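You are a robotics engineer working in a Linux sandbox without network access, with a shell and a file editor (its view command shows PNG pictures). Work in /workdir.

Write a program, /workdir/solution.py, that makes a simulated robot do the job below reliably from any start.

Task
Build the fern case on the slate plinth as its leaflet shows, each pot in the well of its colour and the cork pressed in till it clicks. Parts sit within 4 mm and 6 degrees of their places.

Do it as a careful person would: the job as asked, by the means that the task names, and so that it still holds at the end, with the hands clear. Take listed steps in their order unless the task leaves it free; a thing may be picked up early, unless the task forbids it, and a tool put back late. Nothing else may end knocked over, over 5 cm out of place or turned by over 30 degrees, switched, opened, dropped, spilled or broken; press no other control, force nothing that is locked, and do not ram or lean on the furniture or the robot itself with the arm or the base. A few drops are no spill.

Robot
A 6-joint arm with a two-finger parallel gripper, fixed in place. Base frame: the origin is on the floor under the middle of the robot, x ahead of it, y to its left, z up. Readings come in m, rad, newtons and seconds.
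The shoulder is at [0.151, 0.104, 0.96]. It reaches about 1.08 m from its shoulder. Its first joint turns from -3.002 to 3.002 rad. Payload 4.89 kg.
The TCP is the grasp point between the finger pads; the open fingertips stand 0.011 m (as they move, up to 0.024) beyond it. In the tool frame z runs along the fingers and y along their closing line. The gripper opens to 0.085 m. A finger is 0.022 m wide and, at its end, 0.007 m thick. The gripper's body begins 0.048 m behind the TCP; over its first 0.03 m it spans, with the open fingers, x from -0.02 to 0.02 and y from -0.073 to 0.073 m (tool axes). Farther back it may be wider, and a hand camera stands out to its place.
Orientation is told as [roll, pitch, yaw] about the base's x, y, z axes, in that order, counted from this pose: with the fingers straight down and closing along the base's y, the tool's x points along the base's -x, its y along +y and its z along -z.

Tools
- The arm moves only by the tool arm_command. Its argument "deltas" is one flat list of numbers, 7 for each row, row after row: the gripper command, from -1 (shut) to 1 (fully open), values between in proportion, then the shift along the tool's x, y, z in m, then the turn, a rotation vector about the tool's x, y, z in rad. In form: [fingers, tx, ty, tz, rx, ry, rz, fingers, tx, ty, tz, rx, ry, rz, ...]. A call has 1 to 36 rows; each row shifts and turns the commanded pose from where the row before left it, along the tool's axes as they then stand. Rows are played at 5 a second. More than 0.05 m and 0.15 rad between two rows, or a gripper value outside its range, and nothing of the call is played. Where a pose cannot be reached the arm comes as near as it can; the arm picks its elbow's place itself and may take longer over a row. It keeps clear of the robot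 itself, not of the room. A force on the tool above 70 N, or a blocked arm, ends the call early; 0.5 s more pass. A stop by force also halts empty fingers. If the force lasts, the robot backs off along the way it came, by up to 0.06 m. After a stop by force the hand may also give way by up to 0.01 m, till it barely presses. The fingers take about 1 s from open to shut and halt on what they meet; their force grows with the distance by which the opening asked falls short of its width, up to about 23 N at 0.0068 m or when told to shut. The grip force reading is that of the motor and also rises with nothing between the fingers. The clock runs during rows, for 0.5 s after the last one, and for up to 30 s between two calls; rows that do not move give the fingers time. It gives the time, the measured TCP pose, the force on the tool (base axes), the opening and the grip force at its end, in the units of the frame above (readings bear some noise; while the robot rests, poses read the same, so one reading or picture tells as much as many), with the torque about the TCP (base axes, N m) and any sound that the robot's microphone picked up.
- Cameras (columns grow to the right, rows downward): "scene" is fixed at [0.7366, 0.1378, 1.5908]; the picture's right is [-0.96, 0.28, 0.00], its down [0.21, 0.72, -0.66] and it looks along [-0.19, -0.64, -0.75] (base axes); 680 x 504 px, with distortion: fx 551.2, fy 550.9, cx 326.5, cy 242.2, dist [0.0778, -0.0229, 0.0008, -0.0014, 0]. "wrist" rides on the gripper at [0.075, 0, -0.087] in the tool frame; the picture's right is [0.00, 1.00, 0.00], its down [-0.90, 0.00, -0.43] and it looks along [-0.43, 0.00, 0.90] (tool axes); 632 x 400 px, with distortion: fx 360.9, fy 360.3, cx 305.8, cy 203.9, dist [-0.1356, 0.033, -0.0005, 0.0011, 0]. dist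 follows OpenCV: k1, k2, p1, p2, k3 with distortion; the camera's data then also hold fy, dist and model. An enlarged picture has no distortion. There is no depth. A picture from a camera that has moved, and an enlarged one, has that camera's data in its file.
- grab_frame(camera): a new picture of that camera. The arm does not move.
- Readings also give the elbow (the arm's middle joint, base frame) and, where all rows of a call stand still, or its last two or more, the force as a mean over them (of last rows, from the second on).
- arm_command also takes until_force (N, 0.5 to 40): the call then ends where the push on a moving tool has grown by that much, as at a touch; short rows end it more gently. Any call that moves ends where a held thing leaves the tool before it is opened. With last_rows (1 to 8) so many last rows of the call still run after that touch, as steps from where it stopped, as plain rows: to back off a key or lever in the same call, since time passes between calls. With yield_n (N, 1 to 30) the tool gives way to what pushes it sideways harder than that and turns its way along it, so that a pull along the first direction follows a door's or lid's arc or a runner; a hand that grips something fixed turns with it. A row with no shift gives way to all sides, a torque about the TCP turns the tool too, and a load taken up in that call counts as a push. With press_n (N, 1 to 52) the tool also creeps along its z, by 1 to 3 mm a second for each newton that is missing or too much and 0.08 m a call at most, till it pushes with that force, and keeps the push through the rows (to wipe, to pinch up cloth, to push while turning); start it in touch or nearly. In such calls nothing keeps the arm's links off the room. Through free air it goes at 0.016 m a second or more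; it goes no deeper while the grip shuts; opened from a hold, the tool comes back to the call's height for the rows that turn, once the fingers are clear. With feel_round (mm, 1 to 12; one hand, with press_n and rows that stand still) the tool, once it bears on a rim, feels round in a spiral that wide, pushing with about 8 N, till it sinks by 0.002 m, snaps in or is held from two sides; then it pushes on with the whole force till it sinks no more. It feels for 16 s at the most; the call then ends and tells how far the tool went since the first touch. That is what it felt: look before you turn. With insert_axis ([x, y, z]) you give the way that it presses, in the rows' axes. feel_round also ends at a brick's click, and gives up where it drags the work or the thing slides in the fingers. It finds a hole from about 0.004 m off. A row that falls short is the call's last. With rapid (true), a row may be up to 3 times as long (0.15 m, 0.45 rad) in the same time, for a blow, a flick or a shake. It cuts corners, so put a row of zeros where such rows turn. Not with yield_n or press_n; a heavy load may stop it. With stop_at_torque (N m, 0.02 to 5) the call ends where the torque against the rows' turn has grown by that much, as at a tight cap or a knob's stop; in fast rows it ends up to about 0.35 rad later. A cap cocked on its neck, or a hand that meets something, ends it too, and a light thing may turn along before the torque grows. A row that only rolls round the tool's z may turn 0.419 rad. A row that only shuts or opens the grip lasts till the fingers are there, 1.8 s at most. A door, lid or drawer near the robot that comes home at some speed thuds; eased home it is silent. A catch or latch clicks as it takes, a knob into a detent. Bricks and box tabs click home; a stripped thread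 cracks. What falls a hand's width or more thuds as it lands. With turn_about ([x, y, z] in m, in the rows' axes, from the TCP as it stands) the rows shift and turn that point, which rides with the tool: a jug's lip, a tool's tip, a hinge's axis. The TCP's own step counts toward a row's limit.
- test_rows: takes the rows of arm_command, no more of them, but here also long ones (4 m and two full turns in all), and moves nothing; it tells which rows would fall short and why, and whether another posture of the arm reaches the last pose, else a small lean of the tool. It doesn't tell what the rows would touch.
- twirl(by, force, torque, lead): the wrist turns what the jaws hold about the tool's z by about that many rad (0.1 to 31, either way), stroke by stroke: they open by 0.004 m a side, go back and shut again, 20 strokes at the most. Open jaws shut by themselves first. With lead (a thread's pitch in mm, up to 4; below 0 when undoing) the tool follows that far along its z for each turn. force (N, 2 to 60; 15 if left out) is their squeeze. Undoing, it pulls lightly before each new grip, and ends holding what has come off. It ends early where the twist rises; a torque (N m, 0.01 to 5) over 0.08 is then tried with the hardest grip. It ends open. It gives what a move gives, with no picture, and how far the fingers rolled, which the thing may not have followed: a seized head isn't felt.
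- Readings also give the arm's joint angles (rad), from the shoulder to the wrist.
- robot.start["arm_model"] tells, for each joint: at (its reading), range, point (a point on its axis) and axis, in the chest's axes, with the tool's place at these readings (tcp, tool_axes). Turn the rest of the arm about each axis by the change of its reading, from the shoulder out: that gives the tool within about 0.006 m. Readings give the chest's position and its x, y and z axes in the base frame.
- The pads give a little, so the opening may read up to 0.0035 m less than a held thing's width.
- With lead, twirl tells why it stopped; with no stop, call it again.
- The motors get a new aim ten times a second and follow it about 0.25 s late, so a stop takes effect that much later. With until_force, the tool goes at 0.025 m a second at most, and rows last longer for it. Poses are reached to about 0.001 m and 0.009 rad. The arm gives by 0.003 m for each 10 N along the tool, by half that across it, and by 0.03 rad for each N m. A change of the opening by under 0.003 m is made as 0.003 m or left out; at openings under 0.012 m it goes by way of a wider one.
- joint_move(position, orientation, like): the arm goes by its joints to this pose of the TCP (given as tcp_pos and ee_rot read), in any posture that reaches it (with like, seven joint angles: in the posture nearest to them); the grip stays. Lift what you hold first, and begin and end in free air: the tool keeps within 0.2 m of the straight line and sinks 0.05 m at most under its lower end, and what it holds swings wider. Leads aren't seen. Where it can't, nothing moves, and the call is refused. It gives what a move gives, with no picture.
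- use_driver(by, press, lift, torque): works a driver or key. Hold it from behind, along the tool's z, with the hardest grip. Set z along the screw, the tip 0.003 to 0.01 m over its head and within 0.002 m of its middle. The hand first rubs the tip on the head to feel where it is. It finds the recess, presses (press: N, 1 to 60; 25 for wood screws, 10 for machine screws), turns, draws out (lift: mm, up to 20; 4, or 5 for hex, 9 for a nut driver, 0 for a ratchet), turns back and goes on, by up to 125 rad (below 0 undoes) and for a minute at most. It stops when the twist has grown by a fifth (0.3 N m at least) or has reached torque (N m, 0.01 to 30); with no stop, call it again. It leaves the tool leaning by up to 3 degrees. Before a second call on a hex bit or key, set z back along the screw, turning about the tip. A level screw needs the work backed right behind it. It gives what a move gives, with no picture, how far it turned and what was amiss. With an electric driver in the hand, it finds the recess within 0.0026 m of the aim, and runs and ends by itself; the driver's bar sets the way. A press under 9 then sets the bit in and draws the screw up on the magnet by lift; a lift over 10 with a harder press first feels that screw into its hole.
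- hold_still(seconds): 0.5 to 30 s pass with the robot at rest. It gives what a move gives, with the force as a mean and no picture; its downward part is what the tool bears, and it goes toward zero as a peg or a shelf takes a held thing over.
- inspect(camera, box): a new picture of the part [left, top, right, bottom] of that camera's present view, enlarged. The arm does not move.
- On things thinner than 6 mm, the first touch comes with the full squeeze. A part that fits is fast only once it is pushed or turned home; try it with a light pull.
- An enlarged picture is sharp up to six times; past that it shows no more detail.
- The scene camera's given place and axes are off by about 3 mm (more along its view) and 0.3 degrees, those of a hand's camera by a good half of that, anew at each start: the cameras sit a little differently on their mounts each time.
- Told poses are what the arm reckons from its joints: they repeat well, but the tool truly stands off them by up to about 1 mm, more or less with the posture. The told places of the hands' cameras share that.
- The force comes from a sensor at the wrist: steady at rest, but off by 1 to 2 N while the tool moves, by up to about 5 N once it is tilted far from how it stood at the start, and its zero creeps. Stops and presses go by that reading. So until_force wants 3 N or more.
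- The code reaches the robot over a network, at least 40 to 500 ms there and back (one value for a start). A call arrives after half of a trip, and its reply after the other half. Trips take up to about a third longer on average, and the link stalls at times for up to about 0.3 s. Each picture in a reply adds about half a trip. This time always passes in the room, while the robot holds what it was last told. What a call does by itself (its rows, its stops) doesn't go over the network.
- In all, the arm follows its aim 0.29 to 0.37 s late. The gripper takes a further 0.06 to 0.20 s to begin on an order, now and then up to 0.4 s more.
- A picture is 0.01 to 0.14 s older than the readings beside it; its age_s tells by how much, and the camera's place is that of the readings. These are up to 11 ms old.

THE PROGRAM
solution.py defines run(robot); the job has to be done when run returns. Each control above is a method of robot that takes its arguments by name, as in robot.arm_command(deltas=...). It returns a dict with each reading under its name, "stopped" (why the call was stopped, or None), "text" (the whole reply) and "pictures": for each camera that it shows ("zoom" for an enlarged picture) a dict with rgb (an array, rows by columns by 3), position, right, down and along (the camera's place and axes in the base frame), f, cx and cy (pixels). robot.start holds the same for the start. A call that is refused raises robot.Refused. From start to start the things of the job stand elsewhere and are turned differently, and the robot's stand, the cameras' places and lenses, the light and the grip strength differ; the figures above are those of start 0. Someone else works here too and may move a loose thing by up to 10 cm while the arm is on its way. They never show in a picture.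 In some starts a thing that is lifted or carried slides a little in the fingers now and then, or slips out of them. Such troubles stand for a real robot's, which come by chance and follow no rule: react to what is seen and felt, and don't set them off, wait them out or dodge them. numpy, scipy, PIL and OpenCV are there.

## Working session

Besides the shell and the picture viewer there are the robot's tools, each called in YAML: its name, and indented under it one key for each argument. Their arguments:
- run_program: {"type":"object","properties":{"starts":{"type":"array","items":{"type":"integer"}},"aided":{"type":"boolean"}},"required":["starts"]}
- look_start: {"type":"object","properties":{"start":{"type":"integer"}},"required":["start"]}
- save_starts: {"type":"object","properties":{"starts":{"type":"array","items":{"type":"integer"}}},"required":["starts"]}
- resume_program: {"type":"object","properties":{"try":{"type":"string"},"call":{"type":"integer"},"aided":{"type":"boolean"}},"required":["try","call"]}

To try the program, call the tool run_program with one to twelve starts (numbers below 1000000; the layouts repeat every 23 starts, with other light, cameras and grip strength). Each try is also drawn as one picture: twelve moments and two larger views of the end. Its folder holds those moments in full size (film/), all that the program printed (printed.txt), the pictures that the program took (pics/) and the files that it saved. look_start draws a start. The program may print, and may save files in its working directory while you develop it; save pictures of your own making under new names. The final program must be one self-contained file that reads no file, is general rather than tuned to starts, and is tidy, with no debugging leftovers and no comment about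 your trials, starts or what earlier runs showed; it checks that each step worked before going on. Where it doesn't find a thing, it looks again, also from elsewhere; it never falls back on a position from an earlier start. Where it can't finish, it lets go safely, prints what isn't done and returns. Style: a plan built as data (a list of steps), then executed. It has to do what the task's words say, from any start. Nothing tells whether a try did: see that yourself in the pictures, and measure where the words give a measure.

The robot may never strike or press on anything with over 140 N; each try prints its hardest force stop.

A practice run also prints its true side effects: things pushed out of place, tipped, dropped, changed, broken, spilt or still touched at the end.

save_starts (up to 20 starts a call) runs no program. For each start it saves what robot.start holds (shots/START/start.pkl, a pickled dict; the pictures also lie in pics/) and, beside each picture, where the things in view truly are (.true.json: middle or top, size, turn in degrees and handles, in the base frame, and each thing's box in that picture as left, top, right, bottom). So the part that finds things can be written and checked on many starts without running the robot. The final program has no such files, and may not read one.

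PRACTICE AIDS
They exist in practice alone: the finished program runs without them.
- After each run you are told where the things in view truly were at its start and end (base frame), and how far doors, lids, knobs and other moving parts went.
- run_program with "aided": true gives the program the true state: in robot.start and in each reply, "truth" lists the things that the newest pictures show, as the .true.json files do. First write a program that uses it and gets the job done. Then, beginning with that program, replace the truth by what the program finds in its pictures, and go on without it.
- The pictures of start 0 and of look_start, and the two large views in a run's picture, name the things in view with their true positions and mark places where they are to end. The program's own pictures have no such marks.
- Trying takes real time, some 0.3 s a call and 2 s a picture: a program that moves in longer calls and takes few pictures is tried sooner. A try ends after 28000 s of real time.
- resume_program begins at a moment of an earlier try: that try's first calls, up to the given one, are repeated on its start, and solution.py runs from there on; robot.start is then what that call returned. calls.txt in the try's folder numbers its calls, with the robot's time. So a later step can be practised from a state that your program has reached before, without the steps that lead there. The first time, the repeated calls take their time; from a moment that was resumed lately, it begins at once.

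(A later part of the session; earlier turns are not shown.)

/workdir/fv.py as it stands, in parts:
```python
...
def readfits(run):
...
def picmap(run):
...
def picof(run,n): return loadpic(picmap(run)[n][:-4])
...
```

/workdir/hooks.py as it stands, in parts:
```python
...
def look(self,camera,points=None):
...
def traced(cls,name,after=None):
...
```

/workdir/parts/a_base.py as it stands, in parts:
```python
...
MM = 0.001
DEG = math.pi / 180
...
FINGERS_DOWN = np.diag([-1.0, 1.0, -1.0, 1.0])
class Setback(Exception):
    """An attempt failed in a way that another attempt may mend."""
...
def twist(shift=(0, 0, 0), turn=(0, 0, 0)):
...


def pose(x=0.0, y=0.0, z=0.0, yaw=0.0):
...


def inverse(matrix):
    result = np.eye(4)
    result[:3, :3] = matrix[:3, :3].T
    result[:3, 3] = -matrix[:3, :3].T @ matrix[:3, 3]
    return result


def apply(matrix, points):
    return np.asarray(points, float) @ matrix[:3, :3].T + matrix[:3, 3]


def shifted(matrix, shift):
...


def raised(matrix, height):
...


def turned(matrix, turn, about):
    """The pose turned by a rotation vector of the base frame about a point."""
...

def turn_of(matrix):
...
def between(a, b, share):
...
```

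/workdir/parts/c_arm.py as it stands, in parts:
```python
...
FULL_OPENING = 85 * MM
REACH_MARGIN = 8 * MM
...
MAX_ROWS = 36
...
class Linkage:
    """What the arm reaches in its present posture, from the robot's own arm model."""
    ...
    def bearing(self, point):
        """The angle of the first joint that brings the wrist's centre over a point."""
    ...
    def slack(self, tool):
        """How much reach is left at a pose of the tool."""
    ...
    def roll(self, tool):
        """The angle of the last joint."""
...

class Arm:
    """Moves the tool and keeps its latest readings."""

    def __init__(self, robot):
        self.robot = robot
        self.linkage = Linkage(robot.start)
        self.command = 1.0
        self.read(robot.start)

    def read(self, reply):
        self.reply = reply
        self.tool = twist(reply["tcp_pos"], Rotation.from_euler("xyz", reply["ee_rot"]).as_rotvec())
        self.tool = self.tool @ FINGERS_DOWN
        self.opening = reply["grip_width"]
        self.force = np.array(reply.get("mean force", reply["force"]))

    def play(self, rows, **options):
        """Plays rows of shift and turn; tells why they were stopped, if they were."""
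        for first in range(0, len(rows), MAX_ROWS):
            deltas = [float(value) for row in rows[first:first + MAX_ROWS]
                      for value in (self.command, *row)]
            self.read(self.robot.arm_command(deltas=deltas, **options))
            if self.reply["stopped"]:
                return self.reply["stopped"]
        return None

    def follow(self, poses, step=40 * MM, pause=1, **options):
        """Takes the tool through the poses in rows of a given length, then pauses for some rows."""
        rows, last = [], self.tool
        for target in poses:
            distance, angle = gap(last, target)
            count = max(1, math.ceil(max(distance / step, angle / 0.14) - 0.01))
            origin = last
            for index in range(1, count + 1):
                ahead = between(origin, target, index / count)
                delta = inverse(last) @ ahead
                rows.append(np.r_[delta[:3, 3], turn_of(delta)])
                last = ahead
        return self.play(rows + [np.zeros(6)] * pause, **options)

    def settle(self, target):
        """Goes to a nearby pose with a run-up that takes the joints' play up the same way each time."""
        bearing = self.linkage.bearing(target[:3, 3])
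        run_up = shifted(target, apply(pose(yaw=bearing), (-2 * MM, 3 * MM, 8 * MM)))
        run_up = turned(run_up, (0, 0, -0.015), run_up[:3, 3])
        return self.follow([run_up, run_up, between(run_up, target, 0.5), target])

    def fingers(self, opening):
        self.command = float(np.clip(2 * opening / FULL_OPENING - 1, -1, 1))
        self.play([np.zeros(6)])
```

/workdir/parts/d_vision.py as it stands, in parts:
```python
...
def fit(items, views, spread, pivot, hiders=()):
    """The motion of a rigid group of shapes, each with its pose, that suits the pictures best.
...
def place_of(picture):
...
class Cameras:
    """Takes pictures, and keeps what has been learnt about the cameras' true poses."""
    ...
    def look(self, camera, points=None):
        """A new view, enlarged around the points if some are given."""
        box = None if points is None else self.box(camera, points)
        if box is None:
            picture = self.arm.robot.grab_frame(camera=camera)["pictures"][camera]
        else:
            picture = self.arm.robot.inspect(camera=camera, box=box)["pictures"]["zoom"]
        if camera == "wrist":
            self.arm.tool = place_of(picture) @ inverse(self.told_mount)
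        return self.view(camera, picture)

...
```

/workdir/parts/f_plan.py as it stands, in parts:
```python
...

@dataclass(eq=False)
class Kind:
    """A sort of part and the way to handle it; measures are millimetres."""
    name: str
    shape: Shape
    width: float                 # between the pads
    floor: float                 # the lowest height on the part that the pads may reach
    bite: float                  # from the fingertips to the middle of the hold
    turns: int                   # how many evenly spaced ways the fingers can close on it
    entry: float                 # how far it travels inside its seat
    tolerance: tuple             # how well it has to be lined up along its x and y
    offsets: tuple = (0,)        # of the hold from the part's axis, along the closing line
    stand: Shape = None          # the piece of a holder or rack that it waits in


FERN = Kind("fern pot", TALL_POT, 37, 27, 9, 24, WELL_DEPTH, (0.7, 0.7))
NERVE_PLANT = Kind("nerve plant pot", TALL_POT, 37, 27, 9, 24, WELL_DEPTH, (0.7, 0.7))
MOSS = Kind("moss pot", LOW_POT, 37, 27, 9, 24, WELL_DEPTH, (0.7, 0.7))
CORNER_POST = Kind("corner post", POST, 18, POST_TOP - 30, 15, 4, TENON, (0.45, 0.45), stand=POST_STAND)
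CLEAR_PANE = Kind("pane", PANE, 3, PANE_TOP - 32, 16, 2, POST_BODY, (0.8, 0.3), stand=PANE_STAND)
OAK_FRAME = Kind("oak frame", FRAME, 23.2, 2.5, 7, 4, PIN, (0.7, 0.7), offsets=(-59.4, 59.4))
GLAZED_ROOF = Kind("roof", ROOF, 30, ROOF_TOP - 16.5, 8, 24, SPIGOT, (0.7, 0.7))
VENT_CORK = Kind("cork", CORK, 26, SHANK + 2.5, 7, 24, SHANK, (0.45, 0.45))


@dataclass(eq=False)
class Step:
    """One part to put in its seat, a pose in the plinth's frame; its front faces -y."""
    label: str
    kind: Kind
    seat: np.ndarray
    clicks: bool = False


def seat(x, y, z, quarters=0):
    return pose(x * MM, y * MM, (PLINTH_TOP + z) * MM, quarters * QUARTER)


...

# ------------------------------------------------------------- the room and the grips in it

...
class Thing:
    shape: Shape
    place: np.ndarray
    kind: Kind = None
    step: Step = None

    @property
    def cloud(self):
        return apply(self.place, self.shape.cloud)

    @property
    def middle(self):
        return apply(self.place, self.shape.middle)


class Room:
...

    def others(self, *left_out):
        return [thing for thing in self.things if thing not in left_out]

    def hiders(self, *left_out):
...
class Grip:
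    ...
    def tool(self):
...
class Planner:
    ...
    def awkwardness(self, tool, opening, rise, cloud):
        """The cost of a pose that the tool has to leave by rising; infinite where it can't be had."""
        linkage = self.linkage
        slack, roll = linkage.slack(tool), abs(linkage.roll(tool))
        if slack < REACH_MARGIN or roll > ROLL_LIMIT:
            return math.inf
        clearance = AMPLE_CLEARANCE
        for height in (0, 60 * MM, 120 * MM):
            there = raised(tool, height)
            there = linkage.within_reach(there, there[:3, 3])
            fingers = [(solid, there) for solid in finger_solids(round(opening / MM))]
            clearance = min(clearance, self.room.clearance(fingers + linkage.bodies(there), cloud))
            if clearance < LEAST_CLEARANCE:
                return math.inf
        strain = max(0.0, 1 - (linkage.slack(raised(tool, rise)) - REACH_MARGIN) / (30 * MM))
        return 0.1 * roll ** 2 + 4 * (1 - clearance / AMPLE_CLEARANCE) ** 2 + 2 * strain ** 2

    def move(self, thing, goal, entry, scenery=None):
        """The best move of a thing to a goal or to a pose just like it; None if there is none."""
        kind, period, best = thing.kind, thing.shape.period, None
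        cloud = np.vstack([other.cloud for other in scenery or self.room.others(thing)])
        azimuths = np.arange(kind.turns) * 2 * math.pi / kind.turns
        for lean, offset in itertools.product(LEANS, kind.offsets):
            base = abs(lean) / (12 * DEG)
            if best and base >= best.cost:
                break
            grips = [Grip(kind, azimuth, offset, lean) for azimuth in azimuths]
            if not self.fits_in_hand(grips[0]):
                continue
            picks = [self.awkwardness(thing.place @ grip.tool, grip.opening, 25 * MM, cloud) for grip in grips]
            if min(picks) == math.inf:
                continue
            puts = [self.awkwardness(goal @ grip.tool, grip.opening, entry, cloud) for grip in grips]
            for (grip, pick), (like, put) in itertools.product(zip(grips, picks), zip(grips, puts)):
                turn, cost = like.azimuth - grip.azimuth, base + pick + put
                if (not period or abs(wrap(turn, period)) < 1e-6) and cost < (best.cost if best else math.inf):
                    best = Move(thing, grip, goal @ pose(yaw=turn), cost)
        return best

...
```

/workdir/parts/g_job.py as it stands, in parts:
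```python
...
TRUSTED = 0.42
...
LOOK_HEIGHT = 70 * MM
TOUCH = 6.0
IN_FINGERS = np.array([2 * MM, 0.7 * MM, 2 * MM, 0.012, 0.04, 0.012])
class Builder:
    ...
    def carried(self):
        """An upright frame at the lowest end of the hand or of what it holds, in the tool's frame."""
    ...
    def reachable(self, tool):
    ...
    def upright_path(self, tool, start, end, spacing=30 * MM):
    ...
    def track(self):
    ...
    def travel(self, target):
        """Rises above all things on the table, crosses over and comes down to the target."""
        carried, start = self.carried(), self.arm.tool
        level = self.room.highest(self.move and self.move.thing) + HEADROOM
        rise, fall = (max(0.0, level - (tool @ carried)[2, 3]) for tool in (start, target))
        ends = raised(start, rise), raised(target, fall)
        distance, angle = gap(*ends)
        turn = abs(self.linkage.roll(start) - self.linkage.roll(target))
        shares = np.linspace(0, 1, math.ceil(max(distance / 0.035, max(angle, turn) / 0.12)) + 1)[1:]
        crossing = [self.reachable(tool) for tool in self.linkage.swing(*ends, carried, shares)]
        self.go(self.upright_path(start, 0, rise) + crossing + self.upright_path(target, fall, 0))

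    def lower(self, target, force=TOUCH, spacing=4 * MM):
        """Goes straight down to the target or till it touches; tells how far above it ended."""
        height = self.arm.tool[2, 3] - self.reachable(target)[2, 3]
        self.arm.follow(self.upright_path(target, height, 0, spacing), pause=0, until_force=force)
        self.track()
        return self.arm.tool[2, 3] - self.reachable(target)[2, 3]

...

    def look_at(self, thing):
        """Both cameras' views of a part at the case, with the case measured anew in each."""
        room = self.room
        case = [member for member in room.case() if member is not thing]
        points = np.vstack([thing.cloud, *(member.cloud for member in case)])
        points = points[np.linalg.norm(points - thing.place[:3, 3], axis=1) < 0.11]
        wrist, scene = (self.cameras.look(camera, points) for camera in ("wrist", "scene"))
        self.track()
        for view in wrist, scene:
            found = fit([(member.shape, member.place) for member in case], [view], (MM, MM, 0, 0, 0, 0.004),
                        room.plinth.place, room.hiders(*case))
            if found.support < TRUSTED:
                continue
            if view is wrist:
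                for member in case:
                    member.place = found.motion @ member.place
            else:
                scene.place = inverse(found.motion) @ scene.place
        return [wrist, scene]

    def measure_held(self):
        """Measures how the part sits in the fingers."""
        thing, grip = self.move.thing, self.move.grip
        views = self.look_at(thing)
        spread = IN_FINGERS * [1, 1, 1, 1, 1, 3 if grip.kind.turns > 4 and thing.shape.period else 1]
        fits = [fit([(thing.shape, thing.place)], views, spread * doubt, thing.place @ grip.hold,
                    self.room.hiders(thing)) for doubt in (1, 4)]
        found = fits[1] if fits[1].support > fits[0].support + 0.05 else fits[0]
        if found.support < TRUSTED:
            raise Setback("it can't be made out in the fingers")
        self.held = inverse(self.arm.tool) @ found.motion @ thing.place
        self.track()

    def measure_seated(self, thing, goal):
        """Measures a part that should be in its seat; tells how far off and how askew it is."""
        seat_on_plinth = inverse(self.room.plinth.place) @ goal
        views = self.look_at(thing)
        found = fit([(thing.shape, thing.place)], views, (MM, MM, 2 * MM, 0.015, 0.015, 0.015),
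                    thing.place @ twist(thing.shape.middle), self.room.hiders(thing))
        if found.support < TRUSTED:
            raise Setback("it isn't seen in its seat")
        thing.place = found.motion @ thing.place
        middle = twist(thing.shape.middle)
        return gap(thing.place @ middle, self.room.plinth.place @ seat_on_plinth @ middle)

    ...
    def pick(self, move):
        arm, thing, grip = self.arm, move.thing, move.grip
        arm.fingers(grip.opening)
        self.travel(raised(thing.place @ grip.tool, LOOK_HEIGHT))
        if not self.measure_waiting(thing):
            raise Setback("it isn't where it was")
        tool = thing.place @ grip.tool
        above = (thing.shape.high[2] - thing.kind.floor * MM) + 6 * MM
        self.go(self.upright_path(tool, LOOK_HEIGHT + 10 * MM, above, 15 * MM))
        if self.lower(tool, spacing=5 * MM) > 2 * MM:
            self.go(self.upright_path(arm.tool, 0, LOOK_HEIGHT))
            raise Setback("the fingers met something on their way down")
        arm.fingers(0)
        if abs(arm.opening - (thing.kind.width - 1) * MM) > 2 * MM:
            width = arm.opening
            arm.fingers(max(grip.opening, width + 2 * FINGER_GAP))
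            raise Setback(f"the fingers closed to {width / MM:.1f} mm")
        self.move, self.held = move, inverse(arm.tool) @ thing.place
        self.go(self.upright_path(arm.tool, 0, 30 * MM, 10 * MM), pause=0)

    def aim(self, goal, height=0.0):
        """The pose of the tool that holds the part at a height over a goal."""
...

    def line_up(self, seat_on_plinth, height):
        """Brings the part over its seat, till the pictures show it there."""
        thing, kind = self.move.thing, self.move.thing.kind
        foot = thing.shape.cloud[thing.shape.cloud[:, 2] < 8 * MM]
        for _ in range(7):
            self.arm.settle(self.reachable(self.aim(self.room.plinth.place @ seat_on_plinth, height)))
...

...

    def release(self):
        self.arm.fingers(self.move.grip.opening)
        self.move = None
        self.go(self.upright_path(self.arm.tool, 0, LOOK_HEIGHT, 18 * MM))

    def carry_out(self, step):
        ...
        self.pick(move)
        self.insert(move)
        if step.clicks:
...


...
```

View /workdir/tmp/f.png

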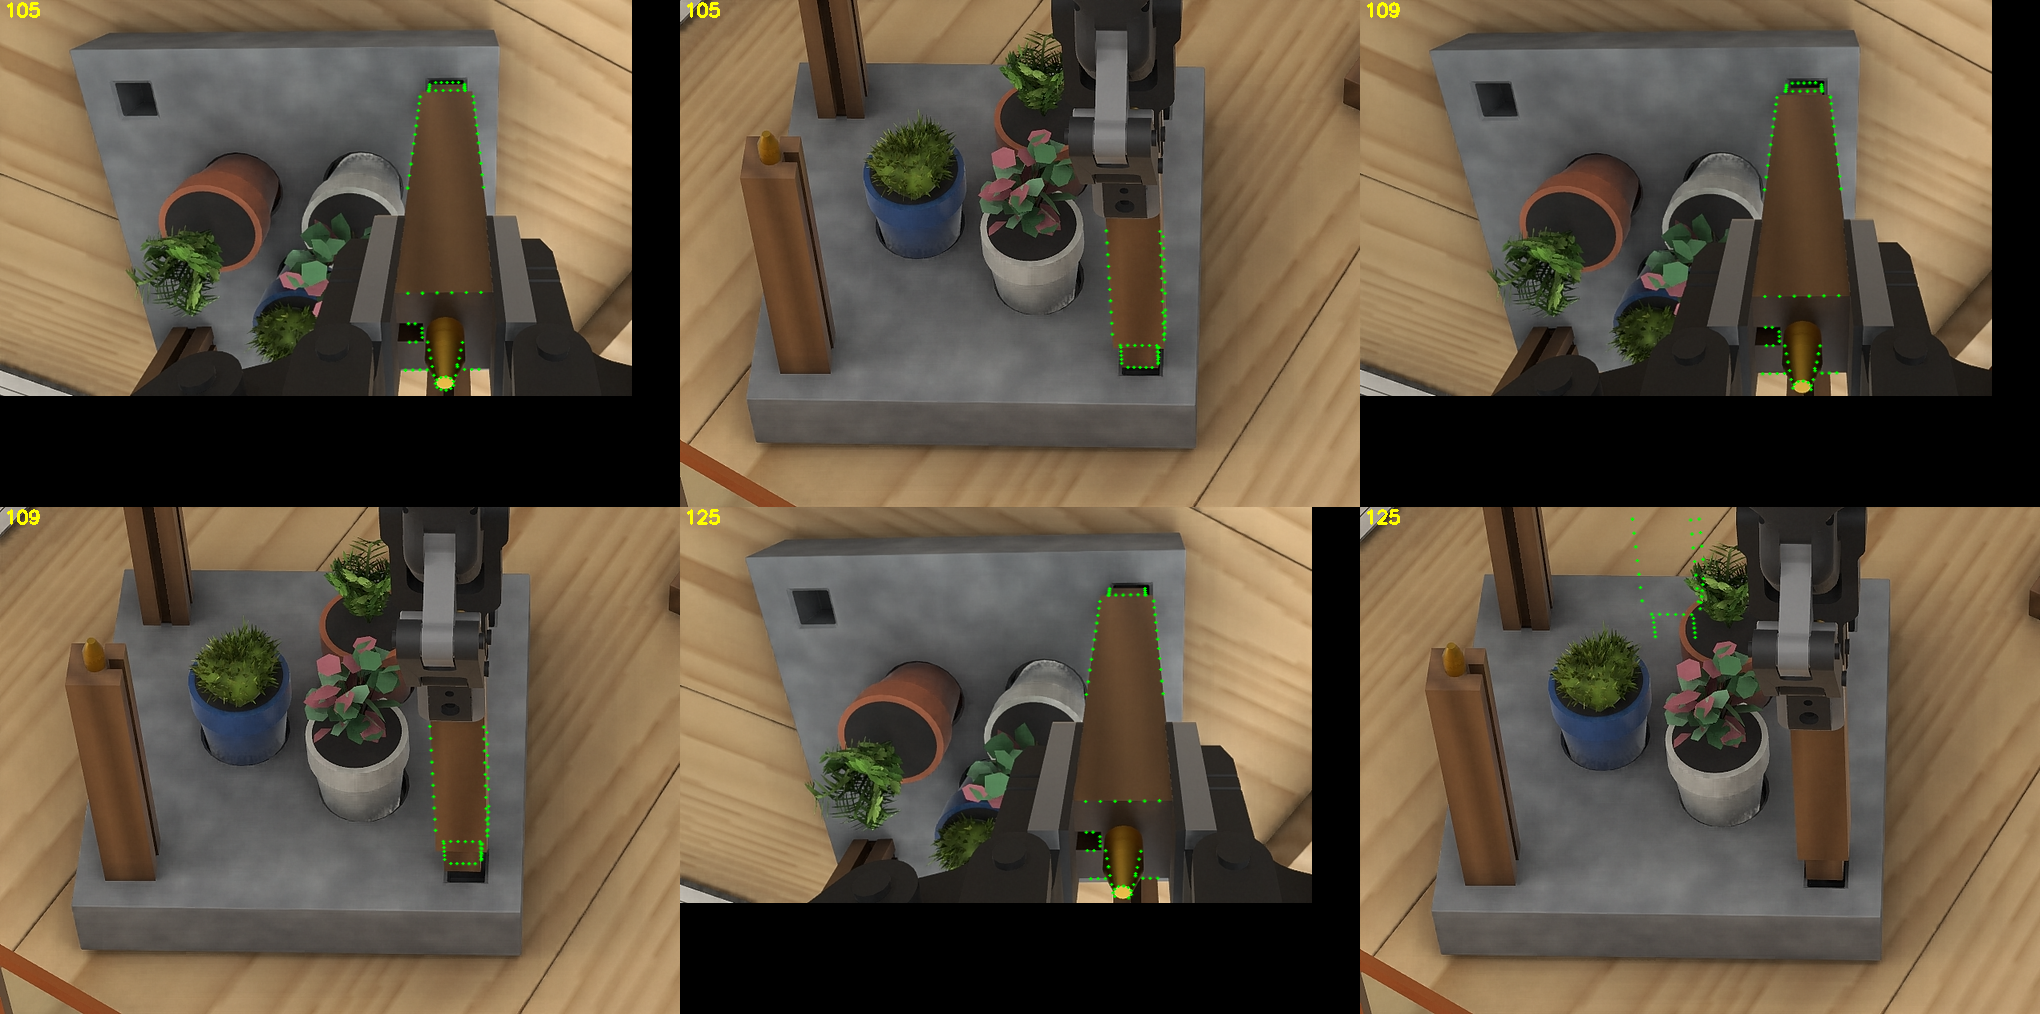

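```bash
cd /workdir && cat > tmp/t7.py <<'E'
import sys; sys.argv=['x']; __name__='m'
exec(open('/workdir/fv.py').read())
F=readfits('008')
for t in (101,105,109,113,117,121,125,129):
    d=F[t]
    for n,cam,place,hid in d['views']:
        p=picof('008',n); print(t,n,cam,picmap('008')[n].split('/')[-1],p['f'],p['cx'],p['cy'],p.get('age_s'),(place[:3,3]*1e3).round(1),p['rgb'].shape)
E
python3 tmp/t7.py; sed -n 130,156p runs/008*/calls.txt | cut -c1-200
```

```text
101 131 wrist 158_zoom.png 614.0 455.1 179.4 0.054 [ 532.2 -397.3 1007.8] (396, 632, 3)
101 132 scene 160_zoom.png 2705.3 530.3 51.2 0.023 [ 740.6  139.7 1589.7] (507, 680, 3)
105 134 wrist 162_zoom.png 582.5 452.4 160.3 0.046 [ 533.8 -398.1  985. ] (396, 632, 3)
105 135 scene 163_zoom.png 2764.2 541.8 36.8 0.039 [ 740.6  139.8 1588.8] (507, 680, 3)
109 137 wrist 165_zoom.png 583.2 449.7 164.0 0.042 [ 532.4 -398.9  985.1] (396, 632, 3)
109 138 scene 166_zoom.png 2765.9 547.1 36.6 0.044 [ 738.5  140.2 1585.8] (507, 680, 3)
113 140 wrist 168_zoom.png 579.2 455.4 165.0 0.027 [ 533.7 -398.7  983.7] (396, 632, 3)
113 141 scene 169_zoom.png 2764.2 541.8 36.8 0.02 [ 735.1  141.7 1577. ] (507, 680, 3)
117 143 wrist 172_zoom.png 564.9 454.5 168.4 0.033 [ 537.9 -399.4  983.3] (396, 632, 3)
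117 144 scene 173_zoom.png 2764.2 541.8 36.8 0.035 [ 724.1  144.9 1550.8] (507, 680, 3)
121 146 wrist 175_zoom.png 574.1 448.1 160.0 0.028 [ 533.8 -398.1  981.6] (396, 632, 3)
121 147 scene 176_zoom.png 2765.9 547.1 36.6 0.031 [ 692.8  156.5 1475.3] (507, 680, 3)
125 149 wrist 178_zoom.png 591.7 451.5 158.9 0.054 [ 533.3 -399.3  982.1] (396, 632, 3)
125 150 scene 179_zoom.png 2765.9 547.1 41.6 0.023 [ 692.9  156.4 1475.3] (507, 680, 3)
129 152 wrist 181_zoom.png 585.2 453.1 161.0 0.04 [ 533.5 -400.1  981.7] (396, 632, 3)
129 153 scene 182_zoom.png 2764.2 552.1 41.7 0.032 [ 740.8  139.7 1590.2] (507, 680, 3)
130 214.1 s arm_command
131 214.4 s inspect
132 214.9 s inspect
133 217.3 s arm_command
134 217.6 s inspect
135 218.0 s inspect
136 220.4 s arm_command
137 220.7 s inspect
138 221.2 s inspect
139 223.5 s arm_command
140 223.8 s inspect
141 224.2 s inspect
142 226.6 s arm_command
143 226.9 s inspect
144 227.4 s inspect
145 229.7 s arm_command
146 230.0 s inspect
147 230.5 s inspect
148 232.9 s arm_command
149 233.2 s inspect
150 233.6 s inspect
151 236.0 s arm_command
152 236.3 s inspect
153 236.7 s inspect
154 239.2 s arm_command
155 240.9 s arm_command
156 241.2 s inspect
```

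```bash
cd /workdir && python3 - <<'E'
import re
s=open('parts/a_base.py').read()
a=s.index('def inverse'); b=s.index('def apply')
s=s[:a]+'''def inverse(matrix):
    return np.linalg.inv(matrix)


'''+s[b:]
open('parts/a_base.py','w').write(s)
E
cp solution.py tmp/sol_aided.py
cat > solution.py <<'E'
import sys, glob, pickle
for _f in sorted(glob.glob('/workdir/parts/[a-z]_*.py')): exec(compile(open(_f).read(),_f,'exec'))
def show(T): return '(%.2f %.2f %.2f | %.2f %.2f %.2f)'%(*(T[:3,3]*1000),*np.degrees(turn_of(T)))
def run(robot):
    arm=Arm(robot); cam=Cameras(arm); cam.look('wrist'); cmd=[arm.tool.copy()]
    out=open('log.txt','w')
    def go(poses,**k):
        arm.tool=cmd[0]; r=arm.follow(poses,**k); cmd[0]=poses[-1]
    def err(tag,T):
        cam.look('wrist'); print(tag,show(inverse(T@FINGERS_DOWN)@arm.tool@FINGERS_DOWN),arm.reply['joint angles'],file=out,flush=True)
    T=pose(.6,-.42,1.05,0); b=arm.linkage.bearing(T[:3,3]); T=pose(.6,-.42,1.05,b)@FINGERS_DOWN
    B=pose(yaw=b)[:3,:3]
    go([T]); err('arrive',T)
    for k in range(1,5): go([shifted(T,B@[0,.4*MM*k,0])]); err('y+%.1f'%(.4*k),T)
    for k in range(1,5): go([turned(T,B@[.004*k,0,0],T[:3,3])]); err('rx+%.2f'%(.004*k/DEG),T)
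    rng=np.random.default_rng(1)
    def runup(T,kind):
        p=T[:3,3]
        if kind==0: R=raised(T,8*MM)
        if kind==1: R=turned(shifted(T,B@[-2*MM,3*MM,8*MM]),B@[.03,0,-.03],p)
        if kind==2: R=turned(shifted(T,B@[0,4*MM,8*MM]),B@[.05,0,-.05],p)
        return [R,R,between(R,T,.5),between(R,T,.85),T]
    for kind in (0,1,2):
        for k in range(4):
            go([T@twist(rng.normal(size=3)*3*MM,rng.normal(size=3)*.03)])
            go(runup(T,kind)); err('kind%d'%kind,T)
        for h in (4,20,100):
            go([raised(T,-h*MM)],step=4*MM,pause=0,until_force=6.); err(' down%d'%h,raised(T,-h*MM))
    print(arm.reply['text'],file=out)
E
```

```text
(no output)
```

run_program:
  starts: [0]

```text
start 0: the program ran to its end; ended at 92 s after 73 calls; force stops 0; side effects: none; picture: runs/009_start0/film.png
truly, at the start (base frame, m): slate plinth middle [0.641, -0.497, 0.755], turned 73.0 degrees; fern pot middle [0.314, -0.705, 0.778], turned -166.0 degrees; nerve plant pot middle [0.223, -0.572, 0.778], turned 168.0 degrees; moss pot middle [0.384, -0.801, 0.769], turned 151.0 degrees; corner post middle [0.704, -0.194, 0.819], turned -58.0 degrees; corner post middle [0.662, -0.22, 0.819], turned -148.0 degrees; corner post middle [0.619, -0.247, 0.819], turned -148.0 degrees; corner post middle [0.577, -0.273, 0.819], turned 122.0 degrees; clear pane middle [0.835, -0.252, 0.803], turned -49.0 degrees; clear pane middle [0.802, -0.281, 0.803], turned -49.0 degrees; clear pane middle [0.769, -0.311, 0.803], turned -49.0 degrees; clear pane middle [0.736, -0.34, 0.803], turned -49.0 degrees; oak frame middle [0.385, -0.539, 0.748], turned -136.0 degrees; glazed roof middle [0.516, -0.716, 0.78], turned -150.0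 degrees; vent cork middle [0.352, -0.875, 0.753], turned -35.0 degrees; post holder middle [0.641, -0.233, 0.753], turned -148.0 degrees
truly, at the end (base frame, m): slate plinth middle [0.641, -0.497, 0.755], turned 73.0 degrees; fern pot middle [0.314, -0.705, 0.778], turned -166.0 degrees; nerve plant pot middle [0.223, -0.572, 0.778], turned 168.0 degrees; moss pot middle [0.384, -0.801, 0.769], turned 151.0 degrees; corner post middle [0.704, -0.194, 0.819], turned -58.0 degrees; corner post middle [0.662, -0.22, 0.819], turned -148.0 degrees; corner post middle [0.619, -0.247, 0.819], turned -148.0 degrees; corner post middle [0.577, -0.273, 0.819], turned 122.0 degrees; clear pane middle [0.835, -0.252, 0.803], turned -49.0 degrees; clear pane middle [0.802, -0.281, 0.803], turned -49.0 degrees; clear pane middle [0.769, -0.311, 0.803], turned -49.0 degrees; clear pane middle [0.736, -0.34, 0.803], turned -49.0 degrees; oak frame middle [0.385, -0.539, 0.748], turned -136.0 degrees; glazed roof middle [0.516, -0.716, 0.78], turned -150.0 degrees; post holder middle [0.641, -0.233, 0.753], turned -148.0 degrees; pane holder middle [0.786, -0.296, 0.753], turned -139.0 degrees
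```

```bash
cd /workdir && cat runs/009*/log.txt; grep -m1 -A0 "commanded pose" runs/008*/log.txt | head -1; grep -h "commanded pose" runs/00*/printed.txt | head -2
```

```text
arrive (-0.32 0.82 0.64 | -0.11 -0.01 0.31) [-0.859, 0.445, 0.0, 1.257, 1.7, 1.573, -0.003]
y+0.4 (-0.38 0.86 0.63 | -0.11 -0.00 -0.21) [-0.859, 0.443, 0.0, 1.258, 1.702, 1.573, 0.003]
y+0.8 (0.03 2.24 0.65 | -0.10 -0.01 -0.21) [-0.855, 0.445, 0.0, 1.257, 1.7, 1.573, 0.007]
y+1.2 (0.03 2.24 0.75 | -0.10 -0.01 -0.21) [-0.855, 0.445, 0.0, 1.257, 1.7, 1.573, 0.007]
y+1.6 (0.03 2.24 0.75 | -0.10 -0.01 -0.21) [-0.855, 0.445, 0.0, 1.257, 1.7, 1.573, 0.007]
rx+0.23 (-0.23 0.88 0.44 | -0.10 -0.01 -0.21) [-0.859, 0.443, 0.0, 1.258, 1.702, 1.573, 0.003]
rx+0.46 (-0.11 0.59 0.45 | 0.59 -0.16 -0.20) [-0.862, 0.442, 0.0, 1.264, 1.707, 1.56, 0.0]
rx+0.69 (-0.11 0.58 0.44 | 0.59 -0.16 -0.20) [-0.862, 0.442, 0.0, 1.264, 1.705, 1.56, 0.0]
rx+0.92 (-0.11 0.59 0.45 | 0.59 -0.16 -0.20) [-0.862, 0.442, 0.0, 1.264, 1.705, 1.56, 0.0]
kind0 (-0.23 0.44 0.44 | 0.03 0.07 -0.21) [-0.859, 0.445, 0.0, 1.257, 1.7, 1.569, 0.003]
kind0 (-0.58 0.79 0.70 | 0.02 0.10 -0.03) [-0.859, 0.443, 0.0, 1.257, 1.698, 1.569, 0.0]
kind0 (0.16 0.51 0.49 | -0.19 -0.20 -0.01) [-0.859, 0.443, 0.0, 1.26, 1.705, 1.574, 0.0]
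kind0 (-0.01 0.99 0.73 | -0.19 -0.16 -0.02) [-0.857, 0.443, 0.0, 1.26, 1.703, 1.573, 0.002]
 down4 (-0.10 1.20 0.72 | -0.19 -0.15 -0.02) [-0.857, 0.445, 0.0, 1.267, 1.714, 1.573, 0.002]
 down20 (-0.17 1.09 0.52 | -0.19 -0.15 -0.05) [-0.857, 0.45, 0.0, 1.3, 1.752, 1.573, 0.002]
 down100 (-0.04 0.86 0.49 | -0.18 -0.13 -0.02) [-0.857, 0.503, 0.0, 1.433, 1.937, 1.573, 0.002]
kind1 (-0.34 1.18 0.88 | 0.03 0.19 -0.20) [-0.859, 0.445, 0.0, 1.253, 1.695, 1.569, 0.003]
kind1 (0.10 1.01 0.99 | -0.03 0.11 0.06) [-0.859, 0.445, 0.0, 1.255, 1.696, 1.571, 0.0]
kind1 (-0.07 0.96 0.46 | -0.32 -0.03 0.10) [-0.857, 0.445, 0.0, 1.258, 1.702, 1.576, 0.0]
kind1 (-0.35 1.16 0.93 | -0.04 0.07 0.05) [-0.857, 0.443, 0.0, 1.257, 1.698, 1.571, 0.0]
 down4 (-0.49 1.27 0.84 | -0.05 0.07 0.04) [-0.857, 0.445, 0.0, 1.265, 1.709, 1.571, 0.0]
 down20 (-0.47 1.14 0.55 | -0.05 0.06 0.05) [-0.859, 0.452, 0.0, 1.299, 1.747, 1.571, 0.0]
 down100 (-0.15 1.14 0.82 | -0.03 0.08 0.06) [-0.857, 0.504, 0.0, 1.429, 1.932, 1.571, 0.0]
kind2 (-0.33 1.02 0.99 | 0.16 -0.20 -0.05) [-0.859, 0.442, 0.0, 1.262, 1.705, 1.567, 0.0]
kind2 (-0.33 0.98 1.14 | 0.08 -0.17 -0.16) [-0.859, 0.442, 0.0, 1.26, 1.705, 1.569, 0.002]
kind2 (0.24 1.27 1.11 | -0.00 -0.14 -0.15) [-0.857, 0.443, 0.0, 1.257, 1.702, 1.571, 0.003]
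kind2 (0.54 1.29 1.18 | 0.13 -0.19 -0.13) [-0.859, 0.443, 0.0, 1.258, 1.705, 1.567, 0.002]
 down4 (0.41 1.14 0.98 | 0.12 -0.19 -0.13) [-0.859, 0.445, 0.0, 1.267, 1.714, 1.567, 0.002]
 down20 (0.26 1.39 1.49 | 0.11 -0.20 -0.13) [-0.859, 0.45, 0.0, 1.299, 1.751, 1.567, 0.002]
 down100 (0.60 1.24 0.56 | 0.13 -0.18 -0.13) [-0.859, 0.504, 0.0, 1.433, 1.937, 1.567, 0.002]
t: 91.3
tcp_pos: [0.6008, -0.4203, 0.9504]
ee_rot: [0.003, -0.002, -0.861]
force: [0.2, 0.1, 0.2]
ft_torque: [-0.02, 0.02, 0.02]
grip_width: 0.0853
grip_force: 0.1
joint angles: [-0.859, 0.504, 0.0, 1.433, 1.937, 1.567, 0.002]
elbow: [0.1991, -0.1509, 1.3321]
joints allow a turn about the tool's z of: [2.967, -2.967]
chest position: [0.0001, -0.0001, 0.9598]
chest axes: [[1.0, 0.0, 0.0], [0.0, 1.0, 0.0], [0.0, 0.0, 1.0]]
 c25 arm n4 {'until_force': 6.0} t50 p[0.6136, -0.516, 0.8126] r[0.012, 0.003, -0.832] F[0.4, 0.9, 0.7] T[-0.14, 0.03, 0.02] w0.0367 stopped in row 4: the force on the tool changed by as much as was asked; the commanded pose now lies on the ro 
cmd [ 0.578  -0.2736  0.866 ] [ 0.    -0.002 -1.021] -> [0.5774, -0.2736, 0.8704] [0.0, -0.002, -1.021] F [0.2, 0.6, 0.1] T [-0.09, 0.02, 0.02] w 0.0181 23.2 stopped in row 9: the force on the tool changed by as much as was asked; the commanded pose now lies on the row's line, as far along as the tool got pics [] t 60.8 real 2.6
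stopped in row 9: the force on the tool changed by as much as was asked; the commanded pose now lies on the row's line, as far along as the tool got
```

```bash
cd /workdir && cp tmp/sol_aided.py solution.py && python3 - <<'E'
s=open('parts/c_arm.py').read()
a=s.index('class Arm:')
s=s[:a]+'''class Arm:
    """Moves the tool and keeps its latest readings, and the aim that the next rows start from."""

    def __init__(self, robot):
        self.robot = robot
        self.linkage = Linkage(robot.start)
        self.command = 1.0
        self.read(robot.start)
        self.aim, self.sightings = self.tool, 0

    def read(self, reply):
        self.reply = reply
        self.tool = twist(reply["tcp_pos"], Rotation.from_euler("xyz", reply["ee_rot"]).as_rotvec())
        self.tool = self.tool @ FINGERS_DOWN
        self.opening = reply["grip_width"]

    def locate(self, tool):
        """Takes in the tool's exact pose, which scatters about the aim with the joints' friction."""
        self.sightings += 1
        self.tool, self.aim = tool, between(self.aim, tool, 1 / min(self.sightings, 3))

    def play(self, rows, **options):
        """Plays rows of shift and turn; tells why they were stopped, if they were."""
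        for first in range(0, len(rows), MAX_ROWS):
            deltas = [float(value) for row in rows[first:first + MAX_ROWS]
                      for value in (self.command, *row)]
            self.read(self.robot.arm_command(deltas=deltas, **options))
            if self.reply["stopped"]:
                return self.reply["stopped"]
        return None

    def follow(self, poses, step=40 * MM, pause=1, **options):
        """Takes the tool through the poses in rows of a given length, then pauses for some rows."""
        rows, last = [], self.aim
        for target in poses:
            distance, angle = gap(last, target)
            count = max(1, math.ceil(max(distance / step, angle / 0.14) - 0.01))
            origin = last
            for index in range(1, count + 1):
                ahead = between(origin, target, index / count)
                delta = inverse(last) @ ahead
                rows.append(np.r_[delta[:3, 3], turn_of(delta)])
                last = ahead
        stopped = self.play(rows + [np.zeros(6)] * pause, **options)
        if stopped or gap(last, self.aim)[0] > 40 * MM:
            self.sightings = 0
        self.aim = self.tool if stopped else last
        return stopped

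    def run_up(self, target, pivot):
        """A way to a nearby pose that takes up the joints' friction the same way each time."""
        axes = pose(yaw=self.linkage.bearing(target[:3, 3]))
        start = shifted(turned(target, apply(axes, (0.03, 0, -0.03)), pivot), apply(axes, (0, 2.5 * MM, 9 * MM)))
        return [between(start, target, share) for share in (0, 0.1, 0.5, 0.85, 1)]

    def fingers(self, opening):
        self.command = float(np.clip(2 * opening / FULL_OPENING - 1, -1, 1))
        self.play([np.zeros(6)])


'''
open('parts/c_arm.py','w').write(s)
s=open('parts/d_vision.py').read()
s=s.replace('self.arm.tool = place_of(picture) @ inverse(self.told_mount)','self.arm.locate(place_of(picture) @ inverse(self.told_mount))')
open('parts/d_vision.py','w').write(s)

s=open('parts/f_plan.py').read()
a=s.index('@dataclass(eq=False)\nclass Step'); b=s.index('# ------------------------------------------------------------- the room')
s=s[:a]+'''@dataclass(eq=False)
class Step:
    """One part to put in its seat, a pose in the plinth's frame; the plinth's front faces -y."""
    label: str
    kind: Kind
    seat: np.ndarray
    guides: tuple = ()           # the steps whose parts take this one
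    clicks: bool = False


def seat(x, y, z, quarters=0):
    return pose(x * MM, y * MM, (PLINTH_TOP + z) * MM, quarters * QUARTER)


def make_plan(wells):
    """The leaflet's steps in their order; wells gives each pot's well."""
    eaves = POST_BODY + FRAME_THICKNESS - SPIGOT
    posts = "front left post", "front right post", "back right post", "back left post"
    return [
        Step("fern pot", FERN, seat(*wells[FERN], -WELL_DEPTH)),
        Step("nerve plant pot", NERVE_PLANT, seat(*wells[NERVE_PLANT], -WELL_DEPTH)),
        Step("moss pot", MOSS, seat(*wells[MOSS], -WELL_DEPTH)),
        Step("front left post", CORNER_POST, seat(-60, -60, -TENON, 0)),
        Step("front right post", CORNER_POST, seat(60, -60, -TENON, 1)),
        Step("back right post", CORNER_POST, seat(60, 60, -TENON, 2)),
        Step("back left post", CORNER_POST, seat(-60, 60, -TENON, 3)),
        Step("back pane", CLEAR_PANE, seat(0, 60, 0, 0), ("back left post", "back right post")),
        Step("left pane", CLEAR_PANE, seat(-60, 0, 0, 1), ("front left post", "back left post")),
        Step("front pane", CLEAR_PANE, seat(0, -60, 0, 0), ("front left post", "front right post")),
        Step("right pane", CLEAR_PANE, seat(60, 0, 0, 1), ("front right post", "back right post")),
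        Step("oak frame", OAK_FRAME, seat(0, 0, POST_BODY), posts),
        Step("roof", GLAZED_ROOF, seat(0, 0, eaves), ("oak frame",)),
        Step("cork", VENT_CORK, seat(0, 0, eaves + ROOF_TOP - SHANK), ("roof",), clicks=True),
    ]


'''+s[b:]
s=s.replace('''    step: Step = None

    @property
    def cloud''','''    step: Step = None
    seat: np.ndarray = None

    @property
    def cloud''')
s=s.replace('''    def others(self''','''    def guides(self, step):
        return [thing for thing in self.things if thing.step and thing.step.label in step.guides]

    def mouth(self, step):
        """The plinth's pose as the tops of a step's guides have it, for they stand with some play."""
        place, guides = self.plinth.place, self.guides(step)
        if not guides:
            return place
        tops = [thing.shape.cloud[thing.shape.cloud[:, 2] > thing.shape.high[2] - 13 * MM] for thing in guides]
        ideal = np.vstack([apply(place @ thing.seat, top) for thing, top in zip(guides, tops)])
        real = np.vstack([apply(thing.place, top) for thing, top in zip(guides, tops)])
        a, b = ((points - points.mean(axis=0)) @ [1, 1j, 0] for points in (ideal, real))
        shift = (real - ideal).mean(axis=0) * [1, 1, 0]
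        return shifted(turned(place, np.angle(np.vdot(a, b)) * UP, ideal.mean(axis=0)), shift)

    def others(self''')
s=s.replace('''        slack, roll = linkage.slack(tool), abs(linkage.roll(tool))
        if slack < REACH_MARGIN''','''        slack, roll = min(linkage.slack(tool), linkage.slack(raised(tool, rise))), abs(linkage.roll(tool))
        if slack < REACH_MARGIN''')
s=s.replace("strain = max(0.0, 1 - (linkage.slack(raised(tool, rise)) - REACH_MARGIN) / (30 * MM))","strain = max(0.0, 1 - (slack - REACH_MARGIN) / (30 * MM))")
s=s.replace("self.awkwardness(goal @ grip.tool, grip.opening, entry, cloud)","self.awkwardness(goal @ grip.tool, grip.opening, entry + 10 * MM, cloud)")
open('parts/f_plan.py','w').write(s)

s=open('parts/g_job.py').read()
s=s.replace("carried, start = self.carried(), self.arm.tool","carried, start = self.carried(), self.arm.aim")
s=s.replace("self.upright_path(arm.tool, 0,","self.upright_path(arm.aim, 0,").replace("self.upright_path(self.arm.tool, 0,","self.upright_path(self.arm.aim, 0,")
a=s.index('    def look_at(self'); b=s.index('    def measure_seated')
s=s[:a]+'''    def look_at(self, thing):
        """Both cameras' views of a part at the case, with the case measured anew in each."""
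        room = self.room
        case = [member for member in room.case() if member is not thing]
        points = np.vstack([thing.cloud, *(member.cloud for member in case)])
        points = points[np.linalg.norm(points - thing.place[:3, 3], axis=1) < 0.11]
        wrist, scene = (self.cameras.look(camera, points) for camera in ("wrist", "scene"))
        self.track()
        for view in wrist, scene:
            found = fit([(member.shape, member.place) for member in case], [view], (MM, MM, 0, 0, 0, 0.004),
                        room.plinth.place, room.hiders(*case))
            if found.support < TRUSTED:
                continue
            if view is wrist:
                for member in case:
                    member.place = found.motion @ member.place
            else:
                scene.place = inverse(found.motion) @ scene.place
        return [wrist, scene]

    def measure_held(self, step):
        """Measures how the part sits in the fingers, and how its guides stand."""
        thing, grip = self.move.thing, self.move.grip
        views = self.look_at(thing)
        for guide in self.room.guides(step):
            found = fit([(guide.shape, guide.place)], views, guide.kind.play, guide.place, self.room.hiders(guide))
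            if found.support >= TRUSTED:
                guide.place = found.motion @ guide.place
        spread = IN_FINGERS * [1, 1, 1, 1, 1, 3 if grip.kind.turns > 4 and thing.shape.period else 1]
        fits = [fit([(thing.shape, thing.place)], views, spread * doubt, thing.place @ grip.hold,
                    self.room.hiders(thing)) for doubt in (1, np.array([3, 1, 3, 2, 3, 2]))]
        found = fits[1] if fits[1].support > fits[0].support + 0.05 else fits[0]
        if found.support < TRUSTED:
            raise Setback("it can't be made out in the fingers")
        self.held = inverse(self.arm.tool) @ found.motion @ thing.place
        self.track()

'''+s[b:]
a=s.index('    def line_up('); b=s.index('    def release')
s=s[:a]+'''    def line_up(self, step, seat):
        """Brings the part just over its seat, till the pictures show it there."""
        thing, kind = self.move.thing, step.kind
        foot = thing.shape.cloud[thing.shape.cloud[:, 2] < 8 * MM]
        for attempt in range(8):
            goal = raised(self.room.mouth(step) @ seat, kind.entry * MM + HOVER)
            target = self.reachable(self.aim(goal))
            path = self.arm.run_up(target, goal[:3, 3]) if attempt and kind.stand else [target]
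            if self.arm.follow(path, until_force=TOUCH):
                self.go(self.upright_path(self.arm.aim, 0, 15 * MM))
            self.track()
            self.measure_held(step)
            off = apply(inverse(self.room.mouth(step) @ seat) @ thing.place, foot) - foot
            self.off = off
            if np.all(np.abs(off[:, :2]) < np.array(kind.tolerance) * MM * (1 + 0.1 * attempt)):
                return

    def insert(self, step, move):
        plinth, entry = self.room.plinth, step.kind.entry * MM
        seat = move.thing.seat = inverse(plinth.place) @ move.goal
        self.travel(self.aim(move.goal, entry + 25 * MM))
        self.measure_held(step)
        for _ in range(4):
            self.line_up(step, seat)
            move.goal = plinth.place @ seat
            self.lower(raised(self.arm.aim, move.goal[2, 3] - move.thing.place[2, 3] - 4 * MM))
            above = move.thing.middle[2] - apply(move.goal, move.thing.shape.middle)[2]
            self.above = above
            if above < (entry - MM if step.clicks else 2.5 * MM):
                return
            self.go(self.upright_path(self.arm.aim, 0, entry + 10 * MM - above, 10 * MM))
            self.measure_held(step)
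        raise Setback("it doesn't go into its seat")

    def press(self, move):
        self.lower(raised(self.arm.aim, -25 * MM), force=30, spacing=2 * MM)

'''+s[b:]
s=s.replace("self.insert(move)","self.insert(step, move)").replace("TOUCH = 6.0","HOVER = 3.5 * MM\nTOUCH = 6.0")
s=s.replace("height = self.arm.tool[2, 3] - self.reachable(target)[2, 3]","height = self.arm.aim[2, 3] - self.reachable(target)[2, 3]")
open('parts/g_job.py','w').write(s)

s=open('parts/f_plan.py').read()
s=s.replace('''    stand: Shape = None ''','''    play: tuple = (0.5 * MM, 0.5 * MM, 0.3 * MM, 0.003, 0.003, 0.005)
    stand: Shape = None ''')
s=s.replace("(0.45, 0.45), stand=POST_STAND)","(0.5, 0.5), stand=POST_STAND,\n                   play=(0.1 * MM, 0.1 * MM, 0.1 * MM, 0.006, 0.006, 0.01))")
s=s.replace("(0.8, 0.3), stand","(1.0, 0.35), stand").replace("(0.7, 0.7)","(1.0, 1.0)").replace("SHANK, (0.45, 0.45))","SHANK, (0.7, 0.7))")
open('parts/f_plan.py','w').write(s)
s=open('solution.py').read()
s=s.replace("lambda s,r:'grip %s","lambda s,r,*a:'grip %s").replace("traced(Builder,'insert');","traced(Builder,'insert',lambda s,r,*a:'above %.1f'%(s.above*1e3));")
open('solution.py','w').write(s)
E
cat tmp/t4.py | head -40; time python3 tmp/t4.py 2>&1 | cut -c1-260 | tail -14
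```

```text
exec(open('/workdir/dv.py').read())
KN={'fern pot':FERN,'nerve plant pot':NERVE_PLANT,'moss pot':MOSS,'corner post':CORNER_POST,'clear pane':CLEAR_PANE,'oak frame':OAK_FRAME,'glazed roof':GLAZED_ROOF,'vent cork':VENT_CORK}
def room_from_truth(truth):
    room=Room(.74)
    for t in truth:
        P=pose(*t['centre'][:2],t['foot_top_z'][0],t['yaw']*DEG)
        if t['name']=='slate plinth': room.plinth=Thing(PLINTH,P); room.things.append(room.plinth)
        elif t['name'] in KN:
            k=KN[t['name']]; room.things.append(Thing(k.shape,P,k))
            if k.stand: room.things.append(Thing(k.stand,pose(*t['centre'][:2],.74,t['yaw']*DEG)))
    return room
class R: pass
if __name__=='__main__':
  for s in range(12):
    d=pickle.load(open(f'runs/007_start{s}/survey.pkl','rb'))
    room=room_from_truth(d['truth']); L=Linkage(d['start']); pl=Planner(room,L); out=[]; t0=time.time()
    for st in make_plan({FERN:WELLS[1],NERVE_PLANT:WELLS[2],MOSS:WELLS[0]}):
        ms=[m for m in (pl.move(t,room.plinth.place@st.seat,st.kind.entry*MM) for t in room.waiting(st.kind)) if m]
        if not ms: out.append(st.label+' NONE'); continue
        m=min(ms,key=lambda m:m.cost); m.thing.place=m.goal; m.thing.step=st
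        out.append('%d/%.1f'%(round(m.grip.lean/DEG),m.cost)+('[%d]'%(1e3*L.slack(raised(m.goal@m.grip.tool,st.kind.entry*MM))) if st.kind in(CLEAR_PANE,) else ''))
    print(s,*out,'%.1fs'%(time.time()-t0))
0 0/0.0 0/0.1 0/0.0 0/0.2 0/0.1 0/0.0 0/0.1 0/0.1[162] 0/0.1[87] 0/0.1[59] 0/0.0[132] 0/0.0 0/0.0 -10/2.1 7.7s
1 0/0.0 0/0.1 0/0.0 0/0.1 0/0.1 0/0.0 0/0.0 0/0.2[274] 0/0.1[217] 0/0.2[164] 0/0.1[216] 0/0.0 0/0.0 0/1.6 8.3s
2 0/0.0 0/0.1 0/0.0 -5/0.7 -5/0.6 0/0.0 0/0.0 -5/0.7[115] -5/0.6[74] -40/7.0[10] -5/0.8[81] 0/0.0 0/0.0 -20/3.0 7.9s
3 0/0.0 0/0.0 0/0.2 0/0.1 0/0.1 0/0.3 0/0.3 0/0.0[205] 0/0.2[157] 0/0.0[214] 0/0.2[266] 0/0.0 0/0.0 0/1.6 8.2s
4 0/0.0 0/0.0 0/0.2 0/0.3 0/0.2 0/0.2 0/0.2 0/0.0[280] 0/0.2[334] 0/0.0[277] 0/0.2[227] 0/0.0 -20/1.8 0/1.6 9.0s
5 0/0.0 -30/3.1 -5/0.5 0/0.1 0/0.4 0/0.2 0/0.1 0/0.2[99] 0/0.0[142] 0/0.2[209] 0/0.0[162] 0/0.0 0/0.0 15/2.5 9.3s
6 0/0.0 0/0.0 -5/0.6 0/0.3 0/0.2 0/0.2 0/0.1 0/0.0[93] 0/0.2[49] 0/0.0[113] 0/0.1[160] 0/0.0 0/0.0 0/1.6 8.4s
7 0/0.0 0/0.1 20/2.5 0/0.2 0/0.2 0/0.0 0/0.0 0/0.3[263] 0/0.1[232] -5/1.0[169] -25/2.5[293] 0/0.0 -25/2.2 0/1.6 11.2s
8 0/0.0 0/0.0 0/0.2 0/0.1 0/0.1 0/0.4 0/0.2 0/0.1[133] 0/0.2[61] 0/0.0[91] 0/0.2[165] 0/0.0 0/0.0 0/1.7 9.1s
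9 -15/1.5 0/0.2 0/0.0 0/0.2 0/0.3 0/0.2 0/0.2 0/0.3[111] 0/0.0[155] 0/0.3[221] 0/0.0[174] 0/0.0 0/0.0 0/1.6 8.2s
10 0/0.0 0/0.1 0/0.0 0/0.2 0/0.3 0/0.2 0/0.2 0/0.2[112] 0/0.0[129] 0/0.1[207] 0/0.0[188] 0/0.0 0/0.0 0/1.6 8.2s
11 0/0.0 0/0.1 0/0.0 0/0.1 0/0.1 0/0.0 0/0.1 0/0.3[141] 0/0.0[99] 0/0.5[32] -5/0.4[93] 0/0.0 0/0.0 -5/2.0 8.4s
real	1m45.034s
user	1m44.822s
sys	0m0.163s
```

run_program:
  starts: [0]
  aided: true

```text
start 0: the program ran to its end; ended at 475 s after 285 calls; force stops 0; side effects: none; picture: runs/010_start0/film.png
truly, at the start (base frame, m): slate plinth middle [0.641, -0.497, 0.755], turned 73.0 degrees; fern pot middle [0.314, -0.705, 0.778], turned -166.0 degrees; nerve plant pot middle [0.223, -0.572, 0.778], turned 168.0 degrees; moss pot middle [0.384, -0.801, 0.769], turned 151.0 degrees; corner post middle [0.704, -0.194, 0.819], turned -58.0 degrees; corner post middle [0.662, -0.22, 0.819], turned -148.0 degrees; corner post middle [0.619, -0.247, 0.819], turned -148.0 degrees; corner post middle [0.577, -0.273, 0.819], turned 122.0 degrees; clear pane middle [0.835, -0.252, 0.803], turned -49.0 degrees; clear pane middle [0.802, -0.281, 0.803], turned -49.0 degrees; clear pane middle [0.769, -0.311, 0.803], turned -49.0 degrees; clear pane middle [0.736, -0.34, 0.803], turned -49.0 degrees; oak frame middle [0.385, -0.539, 0.748], turned -136.0 degrees; glazed roof middle [0.516, -0.716, 0.78], turned -150.0 degrees; vent cork middle [0.352, -0.875, 0.753], turned -35.0 degrees; post holder middle [0.641, -0.233, 0.753], turned -148.0 degrees
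truly, at the end (base frame, m): slate plinth middle [0.641, -0.497, 0.755], turned 73.0 degrees; fern pot middle [0.613, -0.515, 0.799], turned -138.0 degrees; nerve plant pot middle [0.629, -0.467, 0.799], turned 163.0 degrees; moss pot middle [0.664, -0.505, 0.79], turned -152.0 degrees; corner post middle [0.716, -0.458, 0.824], turned 162.0 degrees; corner post middle [0.602, -0.422, 0.824], turned -107.0 degrees; corner post middle [0.68, -0.573, 0.824], turned 73.0 degrees; clear pane middle [0.623, -0.555, 0.826], turned -18.0 degrees; clear pane middle [0.698, -0.516, 0.826], turned -108.0 degrees; clear pane middle [0.658, -0.439, 0.826], turned -17.0 degrees; oak frame middle [0.641, -0.498, 0.89], turned -107.0 degrees; glazed roof middle [0.515, -0.716, 0.78], turned -150.0 degrees; vent cork middle [0.352, -0.875, 0.753], turned -35.0 degrees; fern case leaflet middle [0.835, -0.695, 0.873], turned -137.0 degrees
[1, 1, 1, 4, 4, 1, 1, 1]
ok fern pot
ok nerve plant pot
ok moss pot
ok front left post
ok front right post
ok back right post
ok back left post
ok back pane
ok left pane
ok front pane
ok right pane
ok oak frame
roof the fingers closed to 33.2 mm
roof the fingers closed to 33.2 mm
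```

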